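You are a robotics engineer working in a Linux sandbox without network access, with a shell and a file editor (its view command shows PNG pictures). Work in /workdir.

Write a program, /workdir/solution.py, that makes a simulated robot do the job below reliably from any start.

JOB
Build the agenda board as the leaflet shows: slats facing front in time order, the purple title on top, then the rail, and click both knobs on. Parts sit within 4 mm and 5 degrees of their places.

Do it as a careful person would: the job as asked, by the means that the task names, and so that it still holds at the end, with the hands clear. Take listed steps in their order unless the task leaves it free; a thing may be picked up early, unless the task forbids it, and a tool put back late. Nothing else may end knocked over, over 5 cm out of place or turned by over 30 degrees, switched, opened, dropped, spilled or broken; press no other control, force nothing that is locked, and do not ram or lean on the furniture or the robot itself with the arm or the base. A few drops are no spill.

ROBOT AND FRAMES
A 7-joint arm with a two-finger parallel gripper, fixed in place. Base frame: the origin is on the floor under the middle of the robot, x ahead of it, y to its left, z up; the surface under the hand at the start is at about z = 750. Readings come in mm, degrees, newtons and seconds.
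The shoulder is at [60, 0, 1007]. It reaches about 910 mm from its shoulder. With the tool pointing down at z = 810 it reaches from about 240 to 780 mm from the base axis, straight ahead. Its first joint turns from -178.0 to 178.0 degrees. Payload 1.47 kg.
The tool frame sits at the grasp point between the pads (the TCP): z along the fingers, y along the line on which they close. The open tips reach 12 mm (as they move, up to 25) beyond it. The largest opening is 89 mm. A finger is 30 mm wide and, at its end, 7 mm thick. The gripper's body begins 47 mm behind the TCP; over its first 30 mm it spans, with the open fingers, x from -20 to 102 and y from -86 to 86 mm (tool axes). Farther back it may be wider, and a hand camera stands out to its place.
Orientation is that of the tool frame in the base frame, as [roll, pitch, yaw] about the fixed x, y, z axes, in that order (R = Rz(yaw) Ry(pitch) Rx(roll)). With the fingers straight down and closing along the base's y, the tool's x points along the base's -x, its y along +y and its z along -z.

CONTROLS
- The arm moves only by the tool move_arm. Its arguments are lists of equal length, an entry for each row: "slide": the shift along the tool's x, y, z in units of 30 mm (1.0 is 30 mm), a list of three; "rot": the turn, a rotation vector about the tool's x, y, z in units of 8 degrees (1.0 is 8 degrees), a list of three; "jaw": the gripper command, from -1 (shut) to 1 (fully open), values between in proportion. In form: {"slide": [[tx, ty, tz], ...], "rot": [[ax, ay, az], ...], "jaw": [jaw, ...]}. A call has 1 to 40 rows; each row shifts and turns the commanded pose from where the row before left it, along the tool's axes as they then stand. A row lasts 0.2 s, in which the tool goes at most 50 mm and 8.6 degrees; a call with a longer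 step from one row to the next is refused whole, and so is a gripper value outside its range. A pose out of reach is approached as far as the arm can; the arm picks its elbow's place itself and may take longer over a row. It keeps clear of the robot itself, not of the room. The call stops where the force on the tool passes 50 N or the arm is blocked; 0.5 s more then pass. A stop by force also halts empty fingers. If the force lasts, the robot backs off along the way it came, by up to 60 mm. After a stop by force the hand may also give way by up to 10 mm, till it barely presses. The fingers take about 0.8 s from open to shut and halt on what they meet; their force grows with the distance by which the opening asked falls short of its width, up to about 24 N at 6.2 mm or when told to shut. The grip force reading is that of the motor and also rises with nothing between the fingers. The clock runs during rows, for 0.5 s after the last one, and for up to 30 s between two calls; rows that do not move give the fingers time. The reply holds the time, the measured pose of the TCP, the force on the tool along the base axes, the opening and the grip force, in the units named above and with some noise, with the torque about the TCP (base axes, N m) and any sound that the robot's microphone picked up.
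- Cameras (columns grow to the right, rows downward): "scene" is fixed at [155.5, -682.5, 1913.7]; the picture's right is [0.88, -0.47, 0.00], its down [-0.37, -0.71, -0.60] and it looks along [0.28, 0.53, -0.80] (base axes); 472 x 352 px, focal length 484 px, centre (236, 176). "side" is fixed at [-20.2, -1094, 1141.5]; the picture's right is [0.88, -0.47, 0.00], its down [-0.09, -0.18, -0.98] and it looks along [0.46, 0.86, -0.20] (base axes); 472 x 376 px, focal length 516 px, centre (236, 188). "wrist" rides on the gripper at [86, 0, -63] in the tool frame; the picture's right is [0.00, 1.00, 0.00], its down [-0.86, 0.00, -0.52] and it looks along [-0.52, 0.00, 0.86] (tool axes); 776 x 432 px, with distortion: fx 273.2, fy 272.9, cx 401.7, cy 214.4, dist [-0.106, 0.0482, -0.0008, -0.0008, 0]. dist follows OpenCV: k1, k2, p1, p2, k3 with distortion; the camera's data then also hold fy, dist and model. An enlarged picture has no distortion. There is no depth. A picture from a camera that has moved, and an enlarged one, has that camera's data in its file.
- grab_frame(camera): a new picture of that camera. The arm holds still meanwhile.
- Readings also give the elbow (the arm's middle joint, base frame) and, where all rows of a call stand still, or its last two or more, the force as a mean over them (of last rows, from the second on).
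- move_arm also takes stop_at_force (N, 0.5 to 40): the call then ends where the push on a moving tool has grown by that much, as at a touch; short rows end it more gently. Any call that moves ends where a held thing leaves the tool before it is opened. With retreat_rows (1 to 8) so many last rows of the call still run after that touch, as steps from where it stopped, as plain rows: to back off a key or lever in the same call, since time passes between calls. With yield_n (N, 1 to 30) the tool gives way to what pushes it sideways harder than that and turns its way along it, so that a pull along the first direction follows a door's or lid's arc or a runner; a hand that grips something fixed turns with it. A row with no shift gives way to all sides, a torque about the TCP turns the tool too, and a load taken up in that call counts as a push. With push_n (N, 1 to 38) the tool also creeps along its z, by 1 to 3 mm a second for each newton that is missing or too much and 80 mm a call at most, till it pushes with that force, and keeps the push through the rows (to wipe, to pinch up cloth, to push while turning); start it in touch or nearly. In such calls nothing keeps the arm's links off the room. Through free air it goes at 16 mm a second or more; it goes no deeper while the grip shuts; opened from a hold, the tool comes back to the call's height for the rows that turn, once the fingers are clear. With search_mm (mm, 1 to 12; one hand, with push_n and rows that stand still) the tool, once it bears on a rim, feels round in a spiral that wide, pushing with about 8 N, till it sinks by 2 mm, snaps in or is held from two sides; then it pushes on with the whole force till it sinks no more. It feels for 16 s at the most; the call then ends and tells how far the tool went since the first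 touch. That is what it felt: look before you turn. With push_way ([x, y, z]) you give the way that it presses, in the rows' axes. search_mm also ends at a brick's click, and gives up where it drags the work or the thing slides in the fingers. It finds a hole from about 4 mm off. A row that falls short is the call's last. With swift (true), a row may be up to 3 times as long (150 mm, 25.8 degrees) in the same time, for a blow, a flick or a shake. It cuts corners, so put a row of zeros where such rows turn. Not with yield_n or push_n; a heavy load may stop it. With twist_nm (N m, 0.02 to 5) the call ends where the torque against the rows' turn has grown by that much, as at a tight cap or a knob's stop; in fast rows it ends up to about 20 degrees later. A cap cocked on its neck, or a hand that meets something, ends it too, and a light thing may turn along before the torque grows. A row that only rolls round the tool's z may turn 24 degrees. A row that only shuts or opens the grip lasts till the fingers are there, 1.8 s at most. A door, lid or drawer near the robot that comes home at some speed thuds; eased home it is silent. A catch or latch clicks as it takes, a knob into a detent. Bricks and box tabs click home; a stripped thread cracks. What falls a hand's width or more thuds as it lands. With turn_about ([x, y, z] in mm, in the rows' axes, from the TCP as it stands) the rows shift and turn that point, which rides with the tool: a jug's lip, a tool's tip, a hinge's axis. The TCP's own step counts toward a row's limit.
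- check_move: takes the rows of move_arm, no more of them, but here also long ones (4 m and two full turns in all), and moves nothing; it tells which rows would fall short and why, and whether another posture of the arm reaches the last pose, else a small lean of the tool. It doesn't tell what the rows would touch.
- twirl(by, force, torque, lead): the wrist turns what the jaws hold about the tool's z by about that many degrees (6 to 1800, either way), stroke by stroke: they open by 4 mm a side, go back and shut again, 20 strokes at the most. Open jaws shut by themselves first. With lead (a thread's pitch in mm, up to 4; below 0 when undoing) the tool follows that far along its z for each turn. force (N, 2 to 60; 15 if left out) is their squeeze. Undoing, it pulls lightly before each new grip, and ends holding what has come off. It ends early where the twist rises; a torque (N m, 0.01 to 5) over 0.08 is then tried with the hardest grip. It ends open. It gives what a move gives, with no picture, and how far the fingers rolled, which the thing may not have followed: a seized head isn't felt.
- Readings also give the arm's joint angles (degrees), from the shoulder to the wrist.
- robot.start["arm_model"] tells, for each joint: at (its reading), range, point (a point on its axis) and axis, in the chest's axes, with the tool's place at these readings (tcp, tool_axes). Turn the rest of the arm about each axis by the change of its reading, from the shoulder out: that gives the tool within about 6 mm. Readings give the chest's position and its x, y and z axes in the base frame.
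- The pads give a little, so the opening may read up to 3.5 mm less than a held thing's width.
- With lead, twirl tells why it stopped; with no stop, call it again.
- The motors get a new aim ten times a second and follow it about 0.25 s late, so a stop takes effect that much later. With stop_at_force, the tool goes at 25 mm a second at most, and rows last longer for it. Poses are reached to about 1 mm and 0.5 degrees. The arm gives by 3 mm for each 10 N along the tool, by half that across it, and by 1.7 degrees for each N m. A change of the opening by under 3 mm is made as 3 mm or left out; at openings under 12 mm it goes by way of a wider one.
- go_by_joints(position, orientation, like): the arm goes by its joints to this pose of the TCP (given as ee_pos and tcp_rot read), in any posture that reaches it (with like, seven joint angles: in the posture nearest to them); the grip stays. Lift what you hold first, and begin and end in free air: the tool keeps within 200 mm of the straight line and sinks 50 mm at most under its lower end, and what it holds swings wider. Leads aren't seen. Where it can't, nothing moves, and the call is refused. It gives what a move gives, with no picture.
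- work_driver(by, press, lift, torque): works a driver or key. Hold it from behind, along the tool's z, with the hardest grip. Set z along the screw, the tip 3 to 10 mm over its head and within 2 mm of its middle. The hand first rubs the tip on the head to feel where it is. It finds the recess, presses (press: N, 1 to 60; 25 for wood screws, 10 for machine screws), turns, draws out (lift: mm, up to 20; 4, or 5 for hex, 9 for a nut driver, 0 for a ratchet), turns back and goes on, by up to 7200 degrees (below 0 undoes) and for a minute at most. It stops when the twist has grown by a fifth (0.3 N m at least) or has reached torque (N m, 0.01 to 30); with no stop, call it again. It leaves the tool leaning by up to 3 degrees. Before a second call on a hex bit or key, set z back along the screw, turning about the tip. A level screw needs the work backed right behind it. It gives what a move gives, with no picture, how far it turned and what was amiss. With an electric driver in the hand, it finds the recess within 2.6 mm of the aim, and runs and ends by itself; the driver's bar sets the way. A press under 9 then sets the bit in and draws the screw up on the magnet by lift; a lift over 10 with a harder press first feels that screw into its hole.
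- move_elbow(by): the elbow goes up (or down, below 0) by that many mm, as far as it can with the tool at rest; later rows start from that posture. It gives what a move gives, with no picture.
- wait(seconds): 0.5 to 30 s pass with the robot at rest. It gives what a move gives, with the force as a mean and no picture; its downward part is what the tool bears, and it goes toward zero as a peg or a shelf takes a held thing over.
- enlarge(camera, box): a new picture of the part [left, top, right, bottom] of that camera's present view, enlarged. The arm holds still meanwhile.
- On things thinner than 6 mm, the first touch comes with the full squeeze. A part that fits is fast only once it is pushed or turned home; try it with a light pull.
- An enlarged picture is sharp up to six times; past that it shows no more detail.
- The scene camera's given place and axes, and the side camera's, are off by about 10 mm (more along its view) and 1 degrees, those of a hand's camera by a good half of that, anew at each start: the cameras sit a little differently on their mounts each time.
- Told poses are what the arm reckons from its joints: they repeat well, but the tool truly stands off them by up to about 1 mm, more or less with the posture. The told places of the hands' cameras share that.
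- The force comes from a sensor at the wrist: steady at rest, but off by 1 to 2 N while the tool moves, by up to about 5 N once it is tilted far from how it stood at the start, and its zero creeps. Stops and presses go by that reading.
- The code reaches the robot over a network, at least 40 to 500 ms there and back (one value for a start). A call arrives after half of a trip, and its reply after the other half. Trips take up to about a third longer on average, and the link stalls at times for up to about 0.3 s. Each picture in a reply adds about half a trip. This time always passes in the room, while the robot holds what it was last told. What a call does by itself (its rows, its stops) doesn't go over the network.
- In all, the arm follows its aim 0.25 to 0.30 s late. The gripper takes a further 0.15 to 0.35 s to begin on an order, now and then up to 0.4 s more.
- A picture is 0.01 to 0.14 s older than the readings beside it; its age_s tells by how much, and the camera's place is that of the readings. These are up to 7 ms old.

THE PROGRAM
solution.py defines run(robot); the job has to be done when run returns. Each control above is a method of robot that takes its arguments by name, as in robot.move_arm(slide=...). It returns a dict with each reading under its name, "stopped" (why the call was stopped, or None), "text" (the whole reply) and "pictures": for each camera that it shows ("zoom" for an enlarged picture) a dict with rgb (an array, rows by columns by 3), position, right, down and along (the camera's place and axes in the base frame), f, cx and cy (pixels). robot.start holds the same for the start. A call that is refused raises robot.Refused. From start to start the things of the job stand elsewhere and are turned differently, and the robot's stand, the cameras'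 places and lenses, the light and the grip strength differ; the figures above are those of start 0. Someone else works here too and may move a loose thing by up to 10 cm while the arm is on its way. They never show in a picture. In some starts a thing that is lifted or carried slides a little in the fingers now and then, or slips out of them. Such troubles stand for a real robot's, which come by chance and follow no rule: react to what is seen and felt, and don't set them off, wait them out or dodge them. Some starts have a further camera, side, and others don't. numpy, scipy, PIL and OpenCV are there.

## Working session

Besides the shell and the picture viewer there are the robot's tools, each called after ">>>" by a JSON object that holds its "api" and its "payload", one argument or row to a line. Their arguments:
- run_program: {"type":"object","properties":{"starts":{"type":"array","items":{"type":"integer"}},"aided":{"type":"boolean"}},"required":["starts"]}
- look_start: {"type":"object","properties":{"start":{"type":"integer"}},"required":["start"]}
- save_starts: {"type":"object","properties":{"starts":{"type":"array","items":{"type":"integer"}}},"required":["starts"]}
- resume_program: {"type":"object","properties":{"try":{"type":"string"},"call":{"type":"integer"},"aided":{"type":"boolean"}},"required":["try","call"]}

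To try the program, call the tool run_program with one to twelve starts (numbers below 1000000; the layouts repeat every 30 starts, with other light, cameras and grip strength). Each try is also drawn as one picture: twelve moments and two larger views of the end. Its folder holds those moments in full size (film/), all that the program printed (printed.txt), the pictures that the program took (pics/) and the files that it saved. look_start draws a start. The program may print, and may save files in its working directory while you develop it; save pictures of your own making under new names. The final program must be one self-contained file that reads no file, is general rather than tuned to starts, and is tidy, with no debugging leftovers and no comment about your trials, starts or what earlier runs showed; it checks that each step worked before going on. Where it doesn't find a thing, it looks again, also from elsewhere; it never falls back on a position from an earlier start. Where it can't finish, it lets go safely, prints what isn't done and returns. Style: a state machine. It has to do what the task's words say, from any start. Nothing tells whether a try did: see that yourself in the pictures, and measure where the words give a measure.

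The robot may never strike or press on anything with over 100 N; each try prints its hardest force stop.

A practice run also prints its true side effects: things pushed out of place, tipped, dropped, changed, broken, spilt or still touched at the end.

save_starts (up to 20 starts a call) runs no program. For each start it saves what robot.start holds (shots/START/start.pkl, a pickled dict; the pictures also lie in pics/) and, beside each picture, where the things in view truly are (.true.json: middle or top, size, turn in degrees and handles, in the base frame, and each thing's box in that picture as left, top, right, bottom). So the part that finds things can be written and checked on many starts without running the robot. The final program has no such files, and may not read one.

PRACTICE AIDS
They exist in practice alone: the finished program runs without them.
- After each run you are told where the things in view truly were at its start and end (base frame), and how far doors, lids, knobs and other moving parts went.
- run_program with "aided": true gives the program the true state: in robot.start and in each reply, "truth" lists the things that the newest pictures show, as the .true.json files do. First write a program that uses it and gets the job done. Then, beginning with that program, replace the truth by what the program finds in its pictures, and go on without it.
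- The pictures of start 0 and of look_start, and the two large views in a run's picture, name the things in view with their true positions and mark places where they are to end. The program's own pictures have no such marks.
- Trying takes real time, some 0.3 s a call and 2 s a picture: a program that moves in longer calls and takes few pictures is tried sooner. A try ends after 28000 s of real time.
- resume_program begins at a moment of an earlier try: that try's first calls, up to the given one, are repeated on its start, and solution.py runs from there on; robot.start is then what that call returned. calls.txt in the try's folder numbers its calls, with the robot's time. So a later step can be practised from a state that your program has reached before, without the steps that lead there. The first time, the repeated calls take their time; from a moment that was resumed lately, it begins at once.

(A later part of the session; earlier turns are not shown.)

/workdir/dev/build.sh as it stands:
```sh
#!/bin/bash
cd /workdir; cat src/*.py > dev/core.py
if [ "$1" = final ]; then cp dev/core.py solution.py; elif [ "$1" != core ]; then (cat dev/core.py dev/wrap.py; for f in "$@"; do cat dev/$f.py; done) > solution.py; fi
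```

View /workdir/runs/033_start27/film.png

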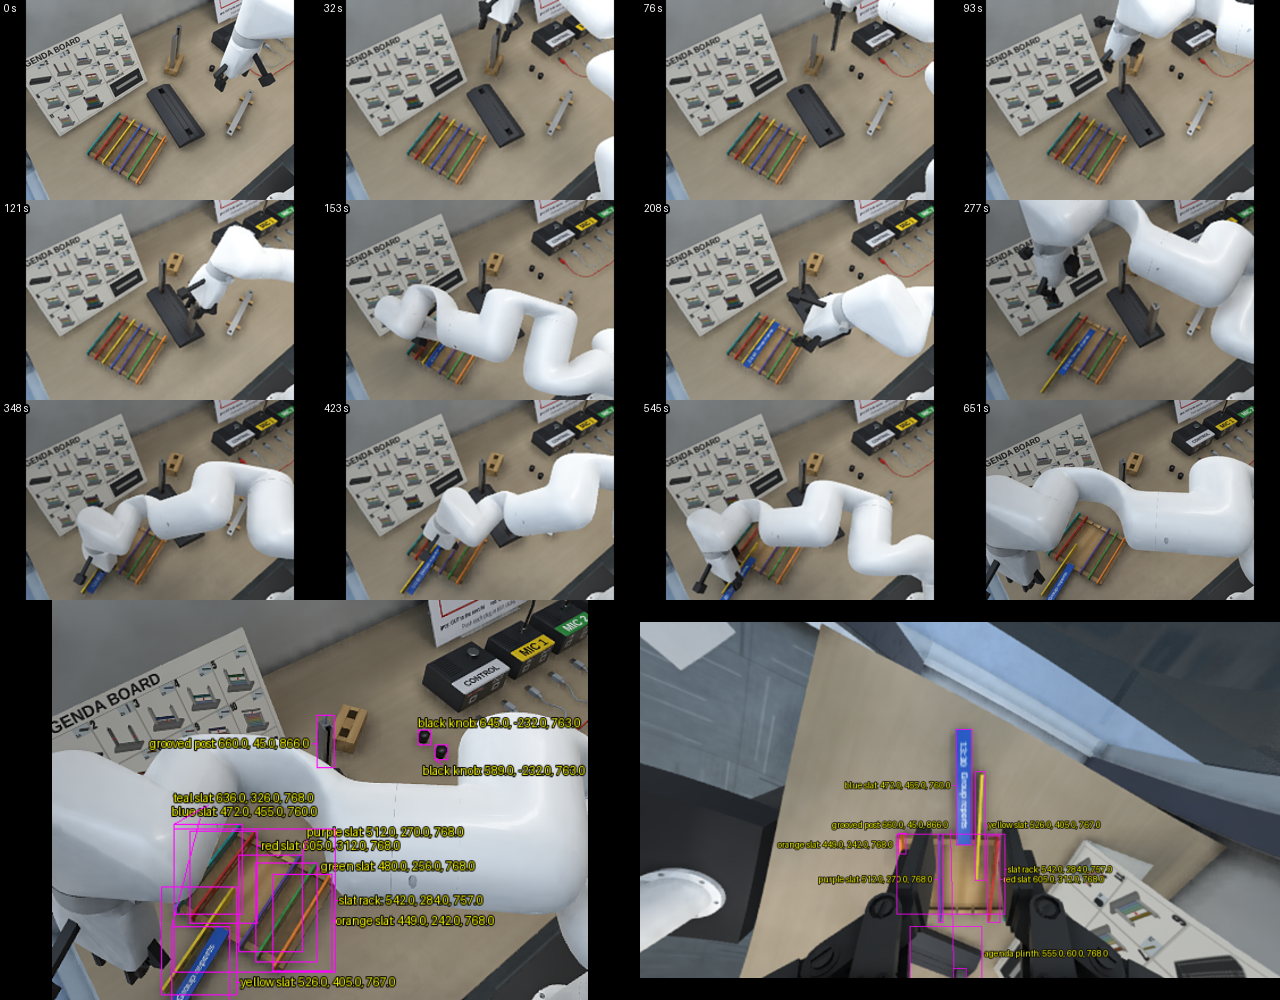

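```bash
cd /workdir/dev; grep -E '^  L03[2-9]|^  L04|^  L05[0-7]' ../runs/033_start27/log.txt | cut -c1-170; cat ov.py raw.py rp.py | head -80; cat ../src/b_vision.py
```

```text
  L032_SLAT sup 0.88 d [-4.13  2.44  0.28] r [ 0.94 -0.03  1.59] at [638.45 326.33 756.29] r[  0.93  -0.04 -66.68] 1.1s
  L033_SLAT sup 0.84 d [ 0.21 -1.83  0.04] r [-0.65 -0.   -1.27] at [482.1  257.45 756.04] r[ -0.65  -0.01 -66.68] 1.9s
  L034_SLAT sup 0.69 d [-13.72  -2.84   0.27] r [-0.5   0.04  1.61] at [575.63 298.71 756.27] r[ -0.5    0.04 -66.66] 2.4s
  L035_SLAT sup 0.00 d [0. 0. 0.] r [ 0.  0. -0.] at [451.92 244.33 756.  ] r[  0.     0.   -68.27] 0.0s
  L036_SLAT sup 0.71 d [-9.3   2.26  1.1 ] r [ 0.72 -0.01 -1.26] at [607.14 311.93 757.1 ] r[  0.72  -0.   -66.66] 2.5s
  L037_SLAT sup 0.79 d [-0.14 -0.49  0.71] r [-0.45 -0.01 -1.21] at [513.22 272.07 756.71] r[ -0.45  -0.02 -66.62] 1.8s
  L038_SLAT sup 0.51 d [ 0.4  -3.69 -5.07] r [ 1.51 -0.06  0.02] at [545.32 288.87 745.79] r[-20.27  -0.04 -66.72] 2.7s
  L039_SLAT sup 0.51 d [ 0.04  0.01 -0.27] r [-0.37  0.    0.  ] at [545.28 288.81 745.55] r[-20.65  -0.03 -66.71] 2.5s
  L040_SLAT sup 0.69 d [-0.06  0.02  0.04] r [-0.  0.  0.] at [545.27 288.87 745.59] r[-20.65  -0.03 -66.71] 0.6s
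  L041_SLAT sup 0.33 d [ 0.16 -0.   -0.01] r [-0.  0.  0.] at [545.34 288.66 745.54] r[-20.65  -0.03 -66.71] 0.6s
  L042_SLAT sup 0.46 d [0.34 1.72 4.22] r [17.92 -0.01  0.03] at [557.48 294.17 754.8 ] r[ 17.92  -0.02 -66.72] 3.3s
  L043_SLAT sup 0.42 d [ 0.71  1.88 -3.57] r [-7.36 -1.2   0.31] at [558.2  293.46 750.85] r[ 10.56  -1.19 -66.32] 2.8s
  L044_SLAT sup 0.39 d [ 0.6  -0.02 -0.05] r [-0. -0.  0.] at [558.42 292.91 750.8 ] r[ 10.56  -1.19 -66.32] 0.5s
  L045_SLAT sup 0.53 d [ 0.03 -0.01  0.02] r [-0. -0.  0.] at [558.2  293.43 750.87] r[ 10.56  -1.19 -66.32] 0.5s
  L046_SLAT sup 0.39 d [0.58 8.18 3.7 ] r [ 1.77 -0.03  0.03] at [568.15 298.5  755.74] r[ 46.77  -0.03 -66.71] 3.1s
  L047_SLAT sup 0.48 d [0.04 1.39 2.86] r [15.55  0.25  0.05] at [571.16 299.79 761.25] r[ 62.32   0.21 -66.64] 2.0s
  L048_SLAT sup 0.40 d [-0.12 -0.09  0.  ] r [-0.  0.  0.] at [571.03 299.87 761.25] r[ 62.32   0.21 -66.64] 0.5s
  L049_SLAT sup 0.43 d [ 0.1  -0.   -0.01] r [-0.  0.  0.] at [571.2  299.71 761.24] r[ 62.32   0.21 -66.64] 0.4s
  L050_SLAT sup 0.57 d [ 0.96  9.98 19.09] r [16.92 -0.01  0.03] at [572.47 299.95 775.09] r[106.92  -0.02 -66.71] 3.4s
  L051_SLAT sup 0.64 d [-0.51 -0.7  -2.95] r [-0.75  0.49  0.05] at [571.67 300.13 771.99] r[106.17   0.48 -66.67] 3.6s
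  L052_SLAT sup 0.59 d [ 0.09 -0.01 -0.04] r [-0.  0. -0.] at [571.69 300.04 771.95] r[106.17   0.48 -66.67] 0.4s
  L053_SLAT sup 0.70 d [-0.02  0.04 -0.1 ] r [-0.  0. -0.] at [571.7  300.17 771.89] r[106.17   0.48 -66.67] 0.6s
  L054_SLAT sup 0.33 d [-1.08  9.04 13.01] r [-14.9   -0.82   0.17] at [569.74 301.14 779.28] r[120.1   -0.79 -66.47] 3.1s
  L055_SLAT sup 0.63 d [ 1.36 -0.19 -3.7 ] r [-8.65  0.75 -0.3 ] at [570.88 300.02 773.95] r[111.45  -0.05 -66.7 ] 2.4s
  L056_SLAT sup 0.37 d [ 0.09 -0.01 -0.02] r [ 0.  0. -0.] at [570.9  299.92 773.93] r[111.45  -0.05 -66.7 ] 0.6s
  L057_SLAT sup 0.54 d [-0.05  0.31 -0.09] r [ 0.  0. -0.] at [571.14 300.18 773.86] r[111.45  -0.05 -66.7 ] 0.3s
# overlays of all pictures of given locate records: ov.py run:Lnnn ...
from rp import *
import core,sys
ims=[]
for a in sys.argv[1:]:
    r,n=a.split(':'); f=glob.glob(f'/workdir/runs/{r}/L{int(n):03d}_*.pkl')[0]; d=pickle.load(open(f,'rb')); sh=getattr(core,d['shape'])
    for p in map(undump,d['pics']):
        im=overlay(p,sh,[(d['guess'],(0,0,255)),(d['at'],(0,255,0))],d['others'])
        cv2.putText(im,a+" %.2f"%d["sup"],(4,14),0,.5,(0,255,255)); ims.append(cv2.resize(im,(776,436)))
n=2 if len(ims)<=6 else 3
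if n==3: ims=[cv2.resize(i,(517,290),interpolation=cv2.INTER_AREA) for i in ims]
while len(ims)%n: ims.append(ims[0]*0)
cv2.imwrite('../tmp/a.png',np.vstack([np.hstack(ims[i:i+n]) for i in range(0,len(ims),n)]))
# raw.py run:n[:k] ... : gamma-lifted pictures without and with overlay
from rp import *
import core,sys
ims=[]
for a in sys.argv[1:]:
    r,n,*k=a.split(':'); d=pickle.load(open(glob.glob(f'/workdir/runs/{r}/L{int(n):03d}_*.pkl')[0],'rb')); sh=getattr(core,d['shape'])
    p=undump(d['pics'][int(k[0]) if k else 0]); p.rgb=np.uint8(np.clip((p.rgb/np.percentile(p.rgb,98))**0.7,0,1)*255)
    ims.append(np.hstack([cv2.resize(i,(776,436)) for i in (p.rgb[:,:,::-1],overlay(p,sh,[(d['guess'],(0,0,255)),(d['at'],(0,255,0))],d['others']))]))
cv2.imwrite('../tmp/a.png',np.vstack(ims))
from core import *
import pickle,glob,time
np.set_printoptions(precision=2,suppress=True,linewidth=200)
def undump(d,mount=None):
    p=Picture.__new__(Picture); p.__dict__.update(d); p.rgb=cv2.imdecode(d['rgb'],1)
    p.tones=cv2.GaussianBlur(np.log(p.rgb.astype(np.float32)+25),(0,0),0.8)
    if mount is not None: p.camera=p.told@mount
    return p
def load(run,n,mount=None):
    d=pickle.load(open(glob.glob(f'/workdir/runs/{run:03d}_*/L{n:03d}_*.pkl')[0],'rb')); d['pics']=[undump(p,mount) for p in d['pics']]; return d
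def fmt(T): return f'{T[:3,3]} r{Rotation.from_matrix(T[:3,:3]).as_euler("xyz",degrees=True)}'
def overlay(pic, shape, frames, others=()):
    im = pic.rgb[:, :, ::-1].copy()
    for fr, col in frames:
        s = Sight(pic, shape, fr, others)
        for u, v in pic.project(mapped(inv(pic.camera) @ fr, s.points)) if len(s.points) else ():
            cv2.circle(im, (int(u * 16), int(v * 16)), 14, col, -1, cv2.LINE_AA, 4)
    return im


# -------------------------------------------------------------------------------- vision

class Picture:
    """A wrist camera picture. `mount` corrects the told camera pose; `hand` masks the fingers."""

    def __init__(self, data, mount, hand=()):
        self.rgb = np.ascontiguousarray(data["rgb"])
        self.told = np.eye(4)
        axes = np.column_stack([data["right"], data["down"], data["along"]])
        self.told[:3, :3] = Rotation.from_matrix(axes).as_matrix()
        self.told[:3, 3] = data["position"]
        self.camera = self.told @ mount
        self.focal = np.array([data["f"], data.get("fy", data["f"])])
        self.centre = np.array([data["cx"], data["cy"]]) - 0.5
        self.distortion = data.get("dist")
        self.size = np.array(self.rgb.shape[1::-1])
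        self.hand = list(hand)
        self.tones = cv2.GaussianBlur(np.log(self.rgb.astype(np.float32) + 25), (0, 0), 0.8)

    def project(self, points):
        """Pixels of points in the camera's frame; what is out of view lands outside."""
        plane = np.clip(points[..., :2] / np.maximum(points[..., 2:], 1e-3), -3, 3)
        if self.distortion is not None:
            k1, k2, p1, p2 = self.distortion[:4]
            x, y = plane[..., 0], plane[..., 1]
            r2 = x * x + y * y
            gain = 1 + k1 * r2 + k2 * r2 * r2
            plane = np.stack([x * gain + 2 * p1 * x * y + p2 * (r2 + 2 * x * x),
                              y * gain + 2 * p2 * x * y + p1 * (r2 + 2 * y * y)], axis=-1)
        return plane * self.focal + self.centre

    def inside(self, pixels, border=2.0):
        return ((pixels > border) & (pixels < self.size - 1 - border)).all(axis=-1)

    def covered(self, points, others=()):
        """Which base-frame points are behind the hand or behind other boxes."""
        return behind([*self.hand, *others], self.camera[:3, 3], points)

    def sample(self, image, points, others=()):
        """The image's values at a grid of base-frame points, and where these are in view."""
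        pixels = self.project(mapped(inv(self.camera), points)).astype(np.float32)
        seen = self.inside(pixels)
        seen[seen] = ~self.covered(points[seen], others)
        return cv2.remap(image, pixels[..., 0], pixels[..., 1], cv2.INTER_LINEAR), seen


def face_grid(frame, xs, ys, zs):
    """A two-dimensional grid of points on a face; one of the three ranges is a single value."""
    grid = np.stack(np.meshgrid(xs, ys, zs, indexing="ij"), axis=-1).squeeze()
    return mapped(frame, grid)


class Sight:
    """The edges of one shape that one picture should show when the shape is near `frame`."""

    def __init__(self, picture, shape, frame, others=()):
        self.picture = picture
        shown = shape.showing(mapped(inv(frame), picture.camera[:3, 3]))
        points = mapped(frame, shape.points[shown])
        pixels = picture.project(mapped(inv(picture.camera), points))
        shown[shown] = picture.inside(pixels, 4) & ~picture.covered(points, others)
        self.points, self.tangents = shape.points[shown], shape.tangents[shown]
        ways = np.abs(self.tangents).argmax(axis=1)
        self.weights = 1 / np.sqrt(np.bincount(ways, minlength=3)[ways] + 4)
        size = shape.high - shape.low
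        self.lengthwise = size[ways] > 2 * np.median(size)

    def pixels(self, relative):
        """Where the samples fall, the edges' normals there, and the pixels per mm."""
        points = mapped(relative, self.points)
        pixels = self.picture.project(points)
        along = self.picture.project(points + 0.01 * self.tangents @ relative[:3, :3].T) - pixels
        along /= norm(along, axis=1, keepdims=True) + 1e-12
        return pixels, along[:, ::-1] * (1, -1), self.picture.focal[0] / np.median(points[:, 2])

    def edges(self, relative, reach):
        """The picture's best edge within `reach` mm of each sample, and whether there is one."""
        pixels, normals, scale = self.pixels(relative)
        reach = np.clip(reach * scale, 2.5, 30)
        steps = np.arange(-reach - 1, reach + 1.01, 0.5)
        along = normals[:, ::-1] * (1, -1)
        grid = (pixels[:, None, None] + steps[:, None, None] * normals[:, None, None]
                + np.arange(-2, 3)[:, None] * along[:, None, None])
        profile = np.stack([map_coordinates(self.picture.tones[..., channel],
                                            [grid[..., 1], grid[..., 0]], order=1, mode="nearest")
                            for channel in range(3)], axis=-1).mean(axis=2)
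        slope = norm(profile[:, 2:] - profile[:, :-2], axis=-1)
        before, peak, after, steps = slope[:, :-2], slope[:, 1:-1], slope[:, 2:], steps[2:-2]
        merit = ((peak >= before) & (peak >= after)) * np.sqrt(peak) * np.exp(-(steps / reach) ** 2)
        best = np.arange(len(merit)), merit.argmax(axis=1)
        bend = np.minimum(before[best] - 2 * peak[best] + after[best], -1e-9)
        offsets = steps[best[1]] + np.clip(0.25 * (before[best] - after[best]) / bend, -0.5, 0.5)
        clear = (merit[best] > 0) & (peak[best] > 0.025)
        return pixels + offsets[:, None] * normals, normals, clear, scale

    def hits(self, relative):
        """Which samples lie on an edge of the picture."""
        found, normals, clear, scale = self.edges(relative, 1.2)
        misses = np.abs(((self.pixels(relative)[0] - found) * normals).sum(axis=1))
        return clear & (misses < max(1.2, 0.4 * scale))

    def contrast(self, relative, look):
        """How much the image `look` differs between the two sides of the edges."""
        if len(self.points) < 12:
            return 0.0
        pixels, normals, scale = self.pixels(relative)
        first, second = [map_coordinates(look, (pixels + side * scale * normals).T[::-1], order=1)
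                         for side in (2, -2)]
        return np.abs(first - second).mean()

    def scores(self, relatives, step, tones):
        """How well each of many poses puts the samples on edges of `tones`, to `step` mm."""
        _, normals, scale = self.pixels(relatives[len(relatives) // 2])
        blur = max(1.0, 0.45 * step * scale)
        soft = cv2.GaussianBlur(tones, (0, 0), blur).reshape(*tones.shape[:2], -1)
        dy, dx = np.gradient(soft * blur, axis=(0, 1))
        tensor = np.stack([dx * dx, 2 * dx * dy, dy * dy], axis=-1).sum(axis=2)
        keep = np.linspace(0, len(normals) - 1, min(160, len(normals))).astype(int)
        nx, ny = normals[keep].T
        across, lengthwise = np.c_[nx * nx, nx * ny, ny * ny], np.c_[ny * ny, -nx * ny, nx * nx]
        scores = []
        for batch in np.array_split(relatives, len(relatives) // 2000 + 1):
            points = self.points[keep] @ batch[:, :3, :3].transpose(0, 2, 1) + batch[:, None, :3, 3]
            pixels = self.picture.project(points)
            column, row = np.clip(np.rint(pixels), 0, self.picture.size - 1).astype(int).T
            local = tensor[row.T, column.T]
            strength = np.sqrt(np.maximum((local * (across - 2 * lengthwise)).sum(axis=-1), 0))
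            scores.append(np.average(self.picture.inside(pixels) * strength / (strength + 0.04),
                                     axis=1, weights=self.weights[keep]))
        return np.concatenate(scores)


def support_of(sights, relatives):
    """From 0 to 1: how well the pictures confirm both the long edges and the ends."""
    if not sights:
        return 0.0
    hits = np.concatenate([sight.hits(relative) for sight, relative in zip(sights, relatives)])
    lengthwise = np.concatenate([sight.lengthwise for sight in sights])
    sides, ends = [hits[group].mean() if group.sum() > 4 else hits.mean()
                   for group in (lengthwise, ~lengthwise)]
    return np.sqrt(sides * (0.1 + 0.9 * ends))


def refine(sights, relatives, sigma, start=None, reaches=(2.5, 1.5, 1.0, 0.6, 0.4)):
    """Robust least squares: the parameters for which `relatives(parameters)`, the poses of
    the sights' shapes in their cameras, fit the pictures. `sigma` is their prior spread."""
    sigma = np.maximum(sigma, 1e-6)
    values = np.zeros(len(sigma)) if start is None else np.array(start, float)
    free = np.flatnonzero(sigma > 1e-5)
    for reach in reaches:
        found = [sight.edges(relative, reach) for sight, relative in zip(sights, relatives(values))]

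        def misses(trial):
            return np.concatenate([
                ((sight.picture.project(mapped(relative, sight.points)) - pixels) * normals)
                .sum(axis=1)[clear]
                for sight, relative, (pixels, normals, clear, _)
                in zip(sights, relatives(trial), found)])

        slack = np.concatenate([np.full(clear.sum(), max(0.6, 0.3 * reach * scale))
                                for _, _, clear, scale in found])
        now = misses(values)
        slopes = np.column_stack([(misses(values + 0.01 * np.eye(len(values))[k]) - now) / 0.01
                                  for k in free])
        for _ in range(4):
            weights = 0.5 / (1 + (now / slack) ** 2) ** 2
            normal = slopes.T @ (slopes * weights[:, None]) + np.diag(sigma[free] ** -2)
            values[free] -= np.linalg.solve(
                normal, slopes.T @ (weights * now) + values[free] / sigma[free] ** 2)
            now = misses(values)
    return values


def likely_changes(sights, pivot, lever, span, tones, count):
    """Searches a grid of changes of pose for the best few that are far apart. Yields each with
    the grid's step; where the span is small, no change at all comes first."""
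    squares = mapped(lever, sights[0].points) ** 2
    radii = np.sqrt(np.percentile(squares.sum(axis=1, keepdims=True) - squares, 80, axis=0))
    travel = np.array(span) * np.r_[1, 1, 1, np.radians(radii)]
    step = 1.2
    if travel.max() < 7:
        yield np.zeros(6), step
    while np.prod(2 * np.ceil(travel / step) + 1) > 16000:
        step *= 1.1
    changes = np.array(list(itertools.product(*[
        np.linspace(-reach, reach, 2 * int(np.ceil(way / step)) + 1)
        for reach, way in zip(span, travel)])))
    trials = np.tile(np.eye(4), (len(changes), 1, 1))
    trials[:, :3, :3] = Rotation.from_rotvec(changes[:, 3:], degrees=True).as_matrix()
    trials[:, :3, 3] = changes[:, :3]
    scores = sum(sight.scores(inv(sight.picture.camera) @ pivot @ trials @ lever, step,
                              tones(sight.picture)) for sight in sights)
    for _ in range(count):
        if scores.max() >= 0:
            best = changes[scores.argmax()]
            scores[np.abs((changes - best) * travel / np.maximum(span, 1e-9)).max(axis=1) < 2.5 * step] = -1
            yield best, step


def locate(pictures, shape, guess, span, sigma, others=(), pivot=None, tones=None):
    """The shape's pose near `guess`, and the share of its edges that the pictures confirm.

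    Both `span` (how far to search) and `sigma` (how freely to fit) give three shifts and three
    turns in the axes of `pivot`, by default the shape's own at its middle. `tones` may turn a
    picture into an image in which only this shape stands out."""
    if pivot is None:
        pivot = guess @ pose(shape.middle)
    lever = inv(pivot) @ guess

    def sights_at(frame):
        sights = [Sight(picture, shape, frame, others) for picture in pictures]
        return [sight for sight in sights if len(sight.points) >= 12]

    def relatives(change):
        return [inv(sight.picture.camera) @ pivot @ nudge(change) @ lever for sight in sights]

    best, sights = (guess, 0.0), sights_at(guess)
    for values, step in sights and likely_changes(
            sights, pivot, lever, span, tones or (lambda picture: picture.tones), 1 if tones else 3):
        for reaches in ((1.5 * step, step, 1.0), (1.0, 0.6, 0.4)):
            sights = sights_at(pivot @ nudge(values) @ lever)
            if sights:
                values = refine(sights, relatives, sigma, values, reaches)
        support = support_of(sights, relatives(values))
        if support > best[1] + 0.03:
            best = pivot @ nudge(values) @ lever, support
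        if support > 0.92:
            break
    return best


def calibrate(pictures, sightings, others):
    """From the plinth's poses as fitted in each picture: the correction of the camera's mount
    under which all pictures show one plinth, the pose of that, and its support. Each told pose
    may also stray a little on its own."""
    plinth = mean_level(sightings)
    sigma = np.r_[6, 6, 6, 0.5, 0.5, 0.5, 8, 8, 0.4, 0.01, 0.01, 3,
                  np.tile([0.45, 0.45, 0.45, 0.15, 0.15, 0.15], len(pictures))]

    def relatives(values):
        return [inv(picture.told @ nudge(stray) @ nudge(values[:6])) @ plinth @ nudge(values[6:12])
                for picture, stray in zip(pictures, values[12:].reshape(-1, 6))]

    def corners(poses):
        return np.ravel([picture.project(mapped(relative, PLINTH.corners))
                         for picture, relative in zip(pictures, poses)])

    seen = corners([inv(picture.camera) @ at for picture, at in zip(pictures, sightings)])
    values = least_squares(lambda trial: np.r_[corners(relatives(trial)) - seen, trial / sigma],
                           np.zeros(len(sigma)), loss="soft_l1", x_scale=sigma).x
    for reaches in ((4, 3, 2), (1.5, 1.0, 0.6, 0.6)):
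        sights = [Sight(picture, PLINTH, picture.camera @ relative, others)
                  for picture, relative in zip(pictures, relatives(values))]
        values = refine(sights, relatives, sigma, values, reaches)
    return nudge(values[:6]), plinth @ nudge(values[6:12]), support_of(sights, relatives(values))


def print_marks(picture, frame, half_length, half_depth, heights):
    """How much each spot on the front face of the thing at `frame` stands out, and which show."""
    facing = unit(mapped(inv(frame), picture.camera[:3, 3]) + (0, half_depth, 0))[1] < -0.12
    grid = face_grid(frame, np.arange(-half_length, half_length, 0.4), [-half_depth],
                     np.arange(*heights, 0.4))
    tones, seen = picture.sample(picture.tones, grid)
    return norm(tones - cv2.blur(tones, (1, 25)), axis=-1), seen & facing


def print_contrast(picture, *face):
    """How strongly a front face is lettered; 0 if it doesn't show."""
    marks, seen = print_marks(picture, *face)
    return np.percentile(marks[seen], 90) if seen.mean() > 0.5 else 0.0


def print_pattern(picture, at):
    """How the print is spread along the front of a slat at that pose, as a unit vector."""
    marks, seen = print_marks(picture, at, 85, SLAT.high[1], (10, 18))
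    pattern = gaussian_filter1d((marks * seen).mean(axis=1), 4)
    return unit(pattern - pattern.mean())


def lettering(pictures, at, face=SLAT_FACE, faintest=0.08):
    """From 1 if the front of a part at that pose shows print to -1 if it is blank; 0 if unseen."""
    contrast = max(print_contrast(picture, at, *face) for picture in pictures)
    return np.tanh((contrast - faintest) / 0.02) if contrast else 0.0
```

```bash
cd /workdir; awk '/DROPPED blue/{exit} {print}' runs/033_start9/log.txt | awk '/== PLAN/{f=1} f' | grep -v '^  contrast\|^  print\|  route' | sed -E 's/ e\[[^]]*\]//' | grep -v 'enlarge\|grab_frame' | cut -c1-190 | head -130
```

```text
== PLAN post call 21 real 119
  grasp [  0.     0.   187.22] r[180. -10. 180.] lean 0.0 direct True
== PICK post call 21 real 119
   #22 63.4 move1  [513.3, -0.5, 1034.0] [179.8, -34.4, 0.2] F[1.3, 0.7, 2.0] w34.1 j[-25, -29, 24, 145, 24, 29, -18]  
   #23 66.2 move11  [660.5, -49.2, 1008.0] [179.9, -10.0, -61.3] F[-0.1, 0.5, 0.5] w34.1 j[-38, 28, 48, 83, -31, 75, 75]  
  L013_POST sup 0.84 d [-0.09  0.18  0.09] r [0.07 0.02 0.16] at [660.21 -49.87 755.82] r[ -0.02   0.1  118.94] 0.4s
   #25 70.3 move14 4 [660.6, -51.4, 942.3] [179.9, -10.0, -61.2] F[-0.1, 0.5, 0.5] w34.1 j[-38, 30, 46, 91, -33, 66, 78]  
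   #26 71.8 move1  [660.7, -51.3, 942.5] [179.9, -10.1, -61.2] F[0.1, 0.5, 0.5] w17.9 j[-38, 30, 46, 91, -33, 66, 78]  
   #27 74.1 move8 12 [660.5, -51.2, 981.9] [179.9, -10.0, -61.2] F[0.0, 0.5, -0.7] w17.9 j[-38, 29, 48, 87, -32, 71, 76]  
== GAUGE post call 27 real 128
  L014_POST sup 0.84 d [-0.24  0.47 -0.55] r [ 0.46 -0.07 -0.02] at [659.55 -49.12 795.78] r[ -0.32  -0.07 118.83] 0.4s
== CARRY post call 29 real 130
   #30 76.5 move3  [611.5, -100.7, 1031.4] [179.9, -10.0, -61.2] F[-0.2, 0.4, -0.6] w17.9 j[-50, 16, 50, 94, -22, 72, 66]  
   #31 79.5 move11  [486.5, 55.8, 996.4] [179.5, -10.2, 19.4] F[0.9, -0.5, -0.1] w17.9 j[-41, -22, 43, 131, 21, 58, -29]  
== INSERT post call 31 real 135
  L015_POST sup 0.73 d [ 0.69 -0.26 -0.21] r [0.38 1.26 0.15] at [488.95  57.26 810.64] r[  -0.27    1.27 -160.76] 0.7s
  L016_POST sup 0.63 d [ 2.58 -0.63 -2.49] r [ 0.26 -0.6   0.12] at [485.    55.88 812.94] r[  -0.15   -0.6  -160.75] 1.2s
  L017_POST sup 0.48 d [-0.17  0.49 -0.18] r [ 0.31 -0.81 -0.07] at [484.75  54.12 809.6 ] r[   0.26   -0.59 -160.65] 0.3s
  L018_PLINTH sup 0.80 d [-0.07 -0.44  0.63] r [-0.01  0.01 -0.08] at [422.52  33.89 750.61] r[-0.    0.01 19.17] 0.2s
   #34 84.8 move11 4 [523.7, 68.3, 975.8] [179.3, -9.1, 19.3] F[0.5, -0.1, -0.1] w17.9 j[-47, -11, 52, 125, 13, 53, -21]  
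   #35 85.8 move2  [524.2, 69.1, 976.8] [179.3, -9.1, 19.3] F[0.6, -0.2, -0.2] w17.9 j[-47, -11, 52, 125, 13, 54, -21]  
   #36 87.1 move7 5 [524.3, 69.5, 972.2] [179.3, -9.0, 19.3] F[0.1, -0.3, 1.5] w17.9 j[-47, -11, 53, 126, 12, 53, -20]  stopped in row 3: the force on the tool changed by as much as was aske
   #37 88.4 move6 9 [525.4, 69.6, 971.8] [179.4, -9.2, 19.3] F[0.8, 0.1, 1.7] w17.9 j[-47, -10, 52, 125, 12, 52, -20]  stopped in row 3: the force on the tool changed by as much as was aske
   #38 89.7 move3  [525.6, 70.0, 977.4] [179.3, -9.1, 19.3] F[0.5, -0.4, -0.4] w17.9 j[-46, -11, 52, 125, 12, 54, -20]  
   #39 91.0 move8 5 [525.4, 69.9, 971.8] [179.3, -9.1, 19.3] F[0.7, -0.2, 1.6] w17.9 j[-46, -10, 52, 125, 12, 52, -20]  stopped in row 3: the force on the tool changed by as much as was aske
   #40 92.2 move6 9 [525.8, 69.9, 971.5] [179.3, -9.0, 19.2] F[0.0, -0.3, 1.8] w17.9 j[-46, -10, 52, 125, 12, 52, -20]  stopped in row 3: the force on the tool changed by as much as was aske
   #41 93.5 move3  [522.5, 68.5, 977.5] [179.3, -9.2, 19.2] F[0.8, -0.4, -0.4] w17.9 j[-46, -12, 51, 125, 13, 54, -21]  
   #42 94.8 move8 5 [522.6, 68.6, 971.8] [179.3, -9.1, 19.3] F[0.5, -0.2, 1.6] w17.9 j[-46, -11, 51, 126, 13, 53, -20]  stopped in row 3: the force on the tool changed by as much as was aske
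   #43 96.0 move6 9 [523.0, 69.4, 971.5] [179.3, -9.0, 19.3] F[0.3, -0.3, 2.0] w17.9 j[-45, -11, 51, 126, 12, 53, -20]  stopped in row 3: the force on the tool changed by as much as was aske
   #44 97.3 move3  [523.6, 70.4, 977.2] [179.3, -9.1, 19.3] F[0.5, -0.5, -0.2] w17.9 j[-45, -11, 51, 125, 12, 53, -20]  
   #45 98.6 move7 5 [524.1, 71.2, 971.3] [179.3, -9.1, 19.3] F[0.5, 0.0, 1.6] w17.9 j[-45, -10, 51, 126, 12, 52, -20]  stopped in row 4: the force on the tool changed by as much as was aske
   #46 99.9 move6 9 [524.5, 71.5, 971.2] [179.3, -9.1, 19.3] F[0.7, -0.2, 1.4] w17.9 j[-45, -10, 51, 126, 12, 52, -20]  stopped in row 3: the force on the tool changed by as much as was aske
   #47 101.2 move3  [524.8, 68.4, 977.6] [179.3, -9.1, 19.2] F[0.7, -0.3, -0.2] w17.9 j[-45, -11, 50, 125, 12, 53, -20]  
   #48 102.6 move8 5 [525.5, 69.3, 971.4] [179.3, -9.1, 19.3] F[0.5, -0.1, 1.5] w17.9 j[-44, -10, 50, 126, 11, 52, -20]  stopped in row 4: the force on the tool changed by as much as was ask
   #49 103.8 move6 9 [524.8, 68.7, 971.3] [179.4, -9.1, 19.2] F[0.0, 0.0, 2.4] w17.9 j[-44, -10, 50, 126, 12, 52, -20]  stopped in row 3: the force on the tool changed by as much as was aske
!! TROUBLE INSERT the post stopped short of its place
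== RECOVER post call 49 real 161
   #50 104.7 move1  [524.3, 69.0, 981.3] [179.3, -9.1, 19.3] F[0.6, -0.4, -0.2] w17.9 j[-44, -11, 49, 125, 12, 54, -20]  
== GAUGE post call 50 real 162
  L019_POST sup 0.50 d [ 0.04 -1.2  -0.3 ] r [-0.13  1.23  0.16] at [526.82  70.53 795.47] r[   0.05    1.35 -160.98] 0.4s
  L020_POST sup 0.86 d [ 3.49 -0.54 -0.99] r [ 0.08 -6.37  0.04] at [506.81  63.6  797.33] r[  -0.14   -6.25 -160.96] 1.3s
  L021_POST sup 0.41 d [ 0.87 -0.73  0.5 ] r [ 0.53  1.41 -0.01] at [526.45  70.15 793.56] r[   0.29    0.53 -160.76] 0.7s
== CARRY post call 52 real 166
   #53 108.2 move2  [483.5, 55.1, 996.0] [179.1, -15.4, 19.5] F[0.9, -0.4, 0.1] w17.9 j[-37, -26, 39, 136, 26, 52, -32]  
== INSERT post call 53 real 169
  L022_POST sup 0.77 d [ 0.17 -0.46  0.03] r [ 0.08  0.35 -0.  ] at [486.15  56.69 810.98] r[  -0.11    0.37 -160.78] 0.4s
  L023_POST sup 0.59 d [-6.86 -0.05 12.37] r [0.24 7.45 0.05] at [502.22  62.24 799.86] r[  -0.29    7.47 -160.71] 1.1s
  L024_POST sup 0.45 d [-0.11  0.9  -0.24] r [0.31 0.55 0.03] at [502.02  58.98 810.02] r[   0.69    5.86 -160.54] 0.6s
  L025_PLINTH sup 1.00 d [-0.22 -0.16  0.81] r [-0.    0.   -0.02] at [422.41  34.06 750.78] r[-0.    0.   19.23] 0.0s
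   #56 113.4 move11 4 [521.2, 67.7, 975.7] [178.7, -15.0, 19.7] F[0.8, -0.2, 0.2] w17.9 j[-41, -16, 46, 131, 19, 46, -26]  
   #57 114.5 move2  [520.0, 69.6, 976.4] [178.6, -15.0, 19.7] F[0.8, -0.2, 0.2] w17.9 j[-40, -16, 46, 132, 19, 46, -26]  
   #58 115.8 move7 5 [520.3, 69.7, 971.5] [178.7, -14.9, 19.7] F[0.6, 0.0, 1.5] w17.9 j[-40, -16, 46, 132, 19, 46, -25]  stopped in row 3: the force on the tool changed by as much as was ask
   #59 117.1 move7 9 [520.8, 69.7, 971.2] [178.7, -15.0, 19.7] F[1.0, 0.0, 2.1] w17.9 j[-40, -16, 46, 132, 19, 45, -25]  stopped in row 3: the force on the tool changed by as much as was ask
   #60 118.2 move2  [521.2, 69.0, 975.8] [178.7, -15.0, 19.7] F[0.8, -0.2, -0.1] w17.9 j[-40, -16, 45, 131, 19, 46, -25]  
   #61 119.4 move7 5 [521.7, 69.4, 971.8] [178.6, -15.0, 19.7] F[0.7, 0.0, 1.6] w17.9 j[-40, -15, 45, 132, 18, 45, -25]  stopped in row 3: the force on the tool changed by as much as was ask
   #62 120.7 move7 9 [522.0, 69.7, 971.7] [178.5, -14.9, 19.7] F[0.4, -0.4, 1.8] w17.9 j[-40, -15, 45, 132, 18, 45, -25]  stopped in row 3: the force on the tool changed by as much as was as
   #63 121.8 move2  [518.9, 69.1, 976.0] [178.7, -15.0, 19.7] F[0.7, -0.2, 0.0] w17.9 j[-39, -16, 44, 132, 19, 46, -25]  
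   #64 123.1 move7 5 [519.1, 69.1, 971.4] [178.7, -15.0, 19.7] F[1.1, -0.2, 1.4] w17.9 j[-39, -16, 44, 132, 19, 45, -25]  stopped in row 3: the force on the tool changed by as much as was as
   #65 124.3 move6 9 [518.7, 68.3, 971.4] [178.9, -14.9, 19.6] F[0.8, 0.0, 2.3] w17.9 j[-39, -16, 44, 132, 19, 45, -25]  stopped in row 3: the force on the tool changed by as much as was ask
   #66 125.6 move3  [520.0, 70.7, 976.0] [178.9, -15.0, 19.6] F[0.9, -0.1, 0.1] w17.9 j[-38, -16, 44, 132, 18, 46, -25]  
   #67 126.8 move7 5 [520.2, 70.9, 971.1] [178.9, -15.0, 19.6] F[0.9, -0.3, 1.6] w17.9 j[-38, -15, 44, 132, 18, 45, -25]  stopped in row 3: the force on the tool changed by as much as was as
   #68 128.1 move6 9 [519.8, 70.2, 970.9] [179.0, -14.9, 19.6] F[0.2, -0.1, 2.2] w17.9 j[-38, -15, 44, 132, 18, 45, -25]  stopped in row 3: the force on the tool changed by as much as was as
   #69 129.4 move3  [520.9, 67.8, 976.1] [178.9, -15.0, 19.6] F[1.0, -0.2, -0.1] w17.9 j[-38, -15, 43, 132, 18, 46, -25]  
   #70 130.7 move7 5 [520.7, 68.1, 971.1] [178.9, -15.0, 19.6] F[0.9, 0.0, 2.0] w17.9 j[-38, -15, 43, 132, 18, 45, -25]  stopped in row 3: the force on the tool changed by as much as was ask
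   #71 131.9 move6 9 [521.6, 68.2, 971.0] [179.0, -15.0, 19.6] F[1.0, 0.1, 1.5] w17.9 j[-38, -15, 43, 132, 18, 45, -25]  stopped in row 3: the force on the tool changed by as much as was ask
!! TROUBLE INSERT the post stopped short of its place
== RECOVER post call 71 real 192
   #72 132.8 move1  [521.0, 67.7, 980.0] [178.9, -15.0, 19.6] F[0.8, -0.2, 0.2] w17.9 j[-38, -15, 43, 131, 18, 47, -25]  
== GAUGE post call 72 real 193
  L026_POST sup 0.52 d [0.93 0.08 0.16] r [0.26 0.44 0.17] at [524.78  69.67 794.72] r[  -0.24    0.48 -160.93] 0.6s
  L027_POST sup 0.61 d [ 1.1  -0.18  3.89] r [0.77 0.07 0.16] at [523.51  71.15 791.01] r[  -0.74    0.11 -160.89] 1.3s
  L028_POST sup 0.45 d [0.52 0.78 0.06] r [ 0.37 -0.28  0.05] at [536.35  70.05 793.17] r[   0.77    4.68 -160.54] 0.3s
== CARRY post call 74 real 197
   #75 136.3 move2  [482.5, 54.0, 995.9] [178.7, -14.6, 20.2] F[0.8, -0.2, 0.3] w17.9 j[-34, -25, 36, 136, 23, 52, -31]  
== INSERT post call 75 real 200
  L029_POST sup 0.53 d [ 0.8  -0.48  0.25] r [ 0.27 -1.65  0.1 ] at [480.81  54.68 810.47] r[  -0.3    -1.55 -160.54] 0.5s
  L030_POST sup 0.52 d [ 0.29 -0.33  4.55] r [0.29 4.86 0.12] at [500.43  61.61 807.13] r[  -0.37    4.96 -160.41] 2.2s
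  L031_POST sup 0.28 d [0.47 0.88 0.28] r [ 0.02 -0.45  0.03] at [496.47  53.81 810.  ] r[   1.38    4.14 -159.98] 1.1s
  L032_PLINTH sup 1.00 d [-0.17 -0.3   1.01] r [-0.    0.   -0.02] at [422.46  33.92 750.97] r[-0.    0.   19.23] 0.1s
   #78 141.2 move11 4 [518.2, 66.5, 977.4] [178.3, -16.1, 20.4] F[0.8, -0.2, 0.6] w17.9 j[-36, -16, 41, 133, 19, 45, -26]  
   #79 142.3 move2  [518.6, 67.3, 978.0] [178.3, -16.1, 20.4] F[0.6, -0.3, 0.5] w17.9 j[-36, -16, 41, 133, 19, 45, -26]  
   #80 143.7 move8 5 [519.4, 67.7, 971.2] [178.3, -16.1, 20.4] F[0.8, -0.4, 1.6] w17.9 j[-36, -16, 41, 134, 18, 44, -26]  stopped in row 4: the force on the tool changed by as much as was as
   #81 144.9 move6 9 [519.6, 67.6, 971.1] [178.4, -16.1, 20.4] F[0.9, 0.0, 2.1] w17.9 j[-36, -16, 41, 133, 18, 44, -26]  stopped in row 3: the force on the tool changed by as much as was ask
   #82 146.2 move3  [520.5, 67.8, 977.4] [178.3, -16.1, 20.4] F[0.9, -0.2, 0.1] w17.9 j[-36, -16, 41, 133, 18, 45, -26]  
   #83 147.6 move7 5 [521.1, 67.9, 971.1] [178.3, -16.1, 20.4] F[0.9, -0.1, 1.4] w17.9 j[-35, -15, 41, 133, 18, 43, -25]  stopped in row 4: the force on the tool changed by as much as was as
   #84 148.8 move6 9 [520.8, 67.8, 970.9] [178.3, -16.0, 20.3] F[0.2, -0.2, 2.2] w17.9 j[-35, -15, 41, 133, 18, 44, -25]  stopped in row 3: the force on the tool changed by as much as was as
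   #85 150.1 move3  [518.1, 67.5, 978.0] [178.3, -16.1, 20.4] F[0.8, -0.3, 0.3] w17.9 j[-35, -16, 40, 133, 18, 45, -26]  
   #86 151.5 move8 5 [518.5, 67.1, 970.8] [178.3, -16.0, 20.4] F[0.7, -0.4, 1.4] w17.9 j[-34, -16, 40, 134, 18, 44, -26]  stopped in row 4: the force on the tool changed by as much as was as
   #87 152.8 move6 9 [518.7, 66.9, 970.5] [178.4, -16.2, 20.4] F[0.8, 0.1, 1.5] w17.9 j[-34, -16, 40, 134, 18, 43, -26]  stopped in row 3: the force on the tool changed by as much as was ask
   #88 154.1 move3  [518.9, 68.8, 977.0] [178.3, -16.1, 20.4] F[0.8, -0.4, 0.0] w17.9 j[-34, -16, 40, 133, 18, 45, -25]  
   #89 155.4 move7 5 [518.6, 68.8, 970.4] [178.3, -16.0, 20.4] F[0.7, -0.2, 1.5] w17.9 j[-34, -15, 40, 134, 18, 43, -25]  stopped in row 4: the force on the tool changed by as much as was as
   #90 156.7 move6 9 [519.2, 68.6, 969.9] [178.4, -16.0, 20.3] F[0.6, -0.3, 1.2] w17.9 j[-34, -15, 40, 134, 17, 43, -25]  stopped in row 3: the force on the tool changed by as much as was as
   #91 158.0 move3  [519.9, 65.8, 977.1] [178.3, -16.1, 20.3] F[0.8, -0.4, 0.0] w17.9 j[-34, -16, 39, 133, 17, 44, -25]  
   #92 159.4 move7 5 [519.9, 65.8, 969.8] [178.3, -16.0, 20.4] F[0.8, -0.3, 1.2] w17.9 j[-34, -15, 39, 134, 17, 43, -25]  stopped in row 4: the force on the tool changed by as much as was as
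   #93 160.7 move6 9 [520.5, 66.0, 969.1] [178.3, -16.0, 20.4] F[0.3, -0.5, 2.4] w17.9 j[-33, -15, 39, 134, 17, 43, -25]  stopped in row 3: the force on the tool changed by as much as was as
!! TROUBLE INSERT the post stopped short of its place
== RECOVER post call 93 real 226
   #94 161.6 move1  [519.5, 65.7, 980.2] [178.3, -16.0, 20.4] F[1.0, -0.4, -0.1] w17.9 j[-33, -16, 38, 132, 17, 45, -25]  
== SET_DOWN post call 94 real 227
   #95 162.8 move2  [519.3, 66.3, 1030.5] [178.3, -16.1, 20.4] F[0.8, -0.4, 0.1] w17.9 j[-32, -18, 36, 126, 17, 54, -25]  
   #96 166.3 move14  [380.7, -196.9, 991.0] [178.1, -16.4, -88.9] F[-0.8, 0.8, -0.9] w17.9 j[-74, -34, 44, 138, 9, 60, 51]  
   ?? text out of reach, approached as far as the arm can: row 1
   #97 167.9 move0  [380.6, -197.4, 991.0] [178.2, -16.1, -89.0] F[-0.4, 0.9, -1.1] w17.9 j[-28, -23, 4, 138, -16, 61, 72]  
== GAUGE post call 97 real 233
  L033_POST sup 0.23 d [-0.05  0.43 -0.34] r [ 0.02 -0.35  0.06] at [ 379.54 -200.87  804.9 ] r[-0.01 -0.29 90.06] 2.0s
  L034_POST sup 0.78 d [ 0.05  0.49 -0.95] r [ -0.84 -12.56  -0.48] at [ 376.15 -161.4   808.99] r[  1.01 -12.5   90.03] 4.1s
  L035_POST sup 0.19 d [ 0.06 -0.42  0.36] r [-0.1   1.24  0.1 ] at [ 375.33 -221.36  805.22] r[ 1.74  7.4  90.72] 1.7s
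   #100 172.2 move4 4 [381.4, -196.5, 974.9] [179.1, -28.8, -89.3] F[-1.2, 1.7, -1.2] w17.9 j[-30, -26, 11, 145, -28, 54, 86]  
   #101 175.1 move10 5 [381.6, -196.0, 934.1] [179.1, -28.7, -89.3] F[-1.0, 1.9, 0.2] w17.9 j[-31, -22, 12, 149, -31, 48, 90]  stopped in row 10: the force on the tool changed by as much as 
   #102 176.6 move1  [381.6, -195.9, 934.1] [179.1, -28.7, -89.3] F[-1.0, 1.8, 0.0] w33.5 j[-31, -22, 12, 149, -31, 48, 90]  
   #103 178.2 move4  [382.0, -195.9, 1004.3] [179.1, -28.7, -89.3] F[-1.0, 1.9, -0.1] w33.5 j[-29, -27, 11, 142, -26, 58, 83]  
== FIND post call 103 real 250
   #104 179.9 move1  [382.0, -195.9, 1004.0] [179.1, -28.7, -89.3] F[-0.9, 2.0, -0.2] w88.9 j[-29, -27, 11, 142, -26, 58, 83]  
   #105 183.0 move12  [516.4, 1.6, 1033.6] [179.9, -34.6, 0.2] F[1.5, 0.2, 2.0] w88.9 j[12, -27, -11, 145, -11, 27, 8]  
  L036_POST sup 0.87 d [ 0.13  0.26 -0.16] r [ 0.06 -0.03 -0.01] at [631.19   2.84 755.59] r[  0.05  -0.12 -61.16] 2.9s
  L037_POST sup 0.51 d [ 0.17  0.33 -0.2 ] r [ 0.11 -0.05 -0.06] at [631.36   2.84 755.55] r[ -0.1    0.14 118.79] 2.8s
   #107 187.0 move7  [282.3, -139.0, 1033.6] [179.9, -34.0, -32.0] F[0.3, 1.6, 1.5] w88.9 j[-15, -81, -11, 168, -20, 60, 17]  
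   ?? text out of reach, approached as far as the arm can: row 1
   #108 188.0 move0  [282.6, -138.8, 1033.9] [179.9, -33.9, -31.9] F[0.4, 1.7, 1.7] w88.9 j[-15, -81, -11, 168, -20, 60, 17]  
  L038_POST sup 0.92 d [-0.53  2.13 -0.31] r [-0.13  0.14  0.35] at [ 378.11 -200.79  749.69] r[-0.13  0.14 90.35] 3.5s
  L039_POST sup 0.63 d [-0.52  2.13 -0.23] r [-0.14  0.14  0.44] at [ 378.14 -200.78  749.77] r[  0.14  -0.14 -89.56] 2.8s
== PLAN post call 109 real 268
  grasp [  0.     0.   187.22] r[180. -10. 180.] lean 0.0 direct True
== PICK post call 109 real 268
   #110 191.7 move1  [282.6, -138.8, 1033.8] [179.9, -33.9, -31.9] F[0.4, 1.6, 1.7] w33.5 j[-15, -81, -11, 168, -20, 60, 17]  
   #111 194.6 move11  [378.9, -201.1, 1002.1] [180.0, -10.1, -89.5] F[-0.2, 0.3, 0.4] w33.5 j[-26, -23, -1, 135, -10, 64, 67]  
  L040_POST sup 0.86 d [ 0.65 -0.52 -0.17] r [ 0.11 -0.13  0.16] at [ 378.42 -199.89  749.52] r[-0.01  0.01 90.51] 1.4s
   #113 198.7 move14 4 [379.3, -200.3, 936.3] [179.9, -10.1, -89.5] F[-0.2, 0.6, 0.3] w33.5 j[-26, -19, -1, 143, -12, 52, 69]  
   #114 200.2 move1  [379.2, -200.3, 936.4] [179.9, -10.1, -89.5] F[-0.1, 0.5, 0.4] w17.9 j[-26, -19, -1, 143, -12, 52, 69]  
   #115 202.5 move8 12 [378.8, -199.6, 975.9] [180.0, -10.1, -89.5] F[-0.3, 0.5, -1.1] w17.9 j[-26, -22, -1, 139, -11, 59, 68]  
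```

```bash
cd /workdir/dev; ./build.sh core; timeout 100 python ov.py 033_start9:15 033_start9:20 033_start9:22
```

```text
(no output)
```

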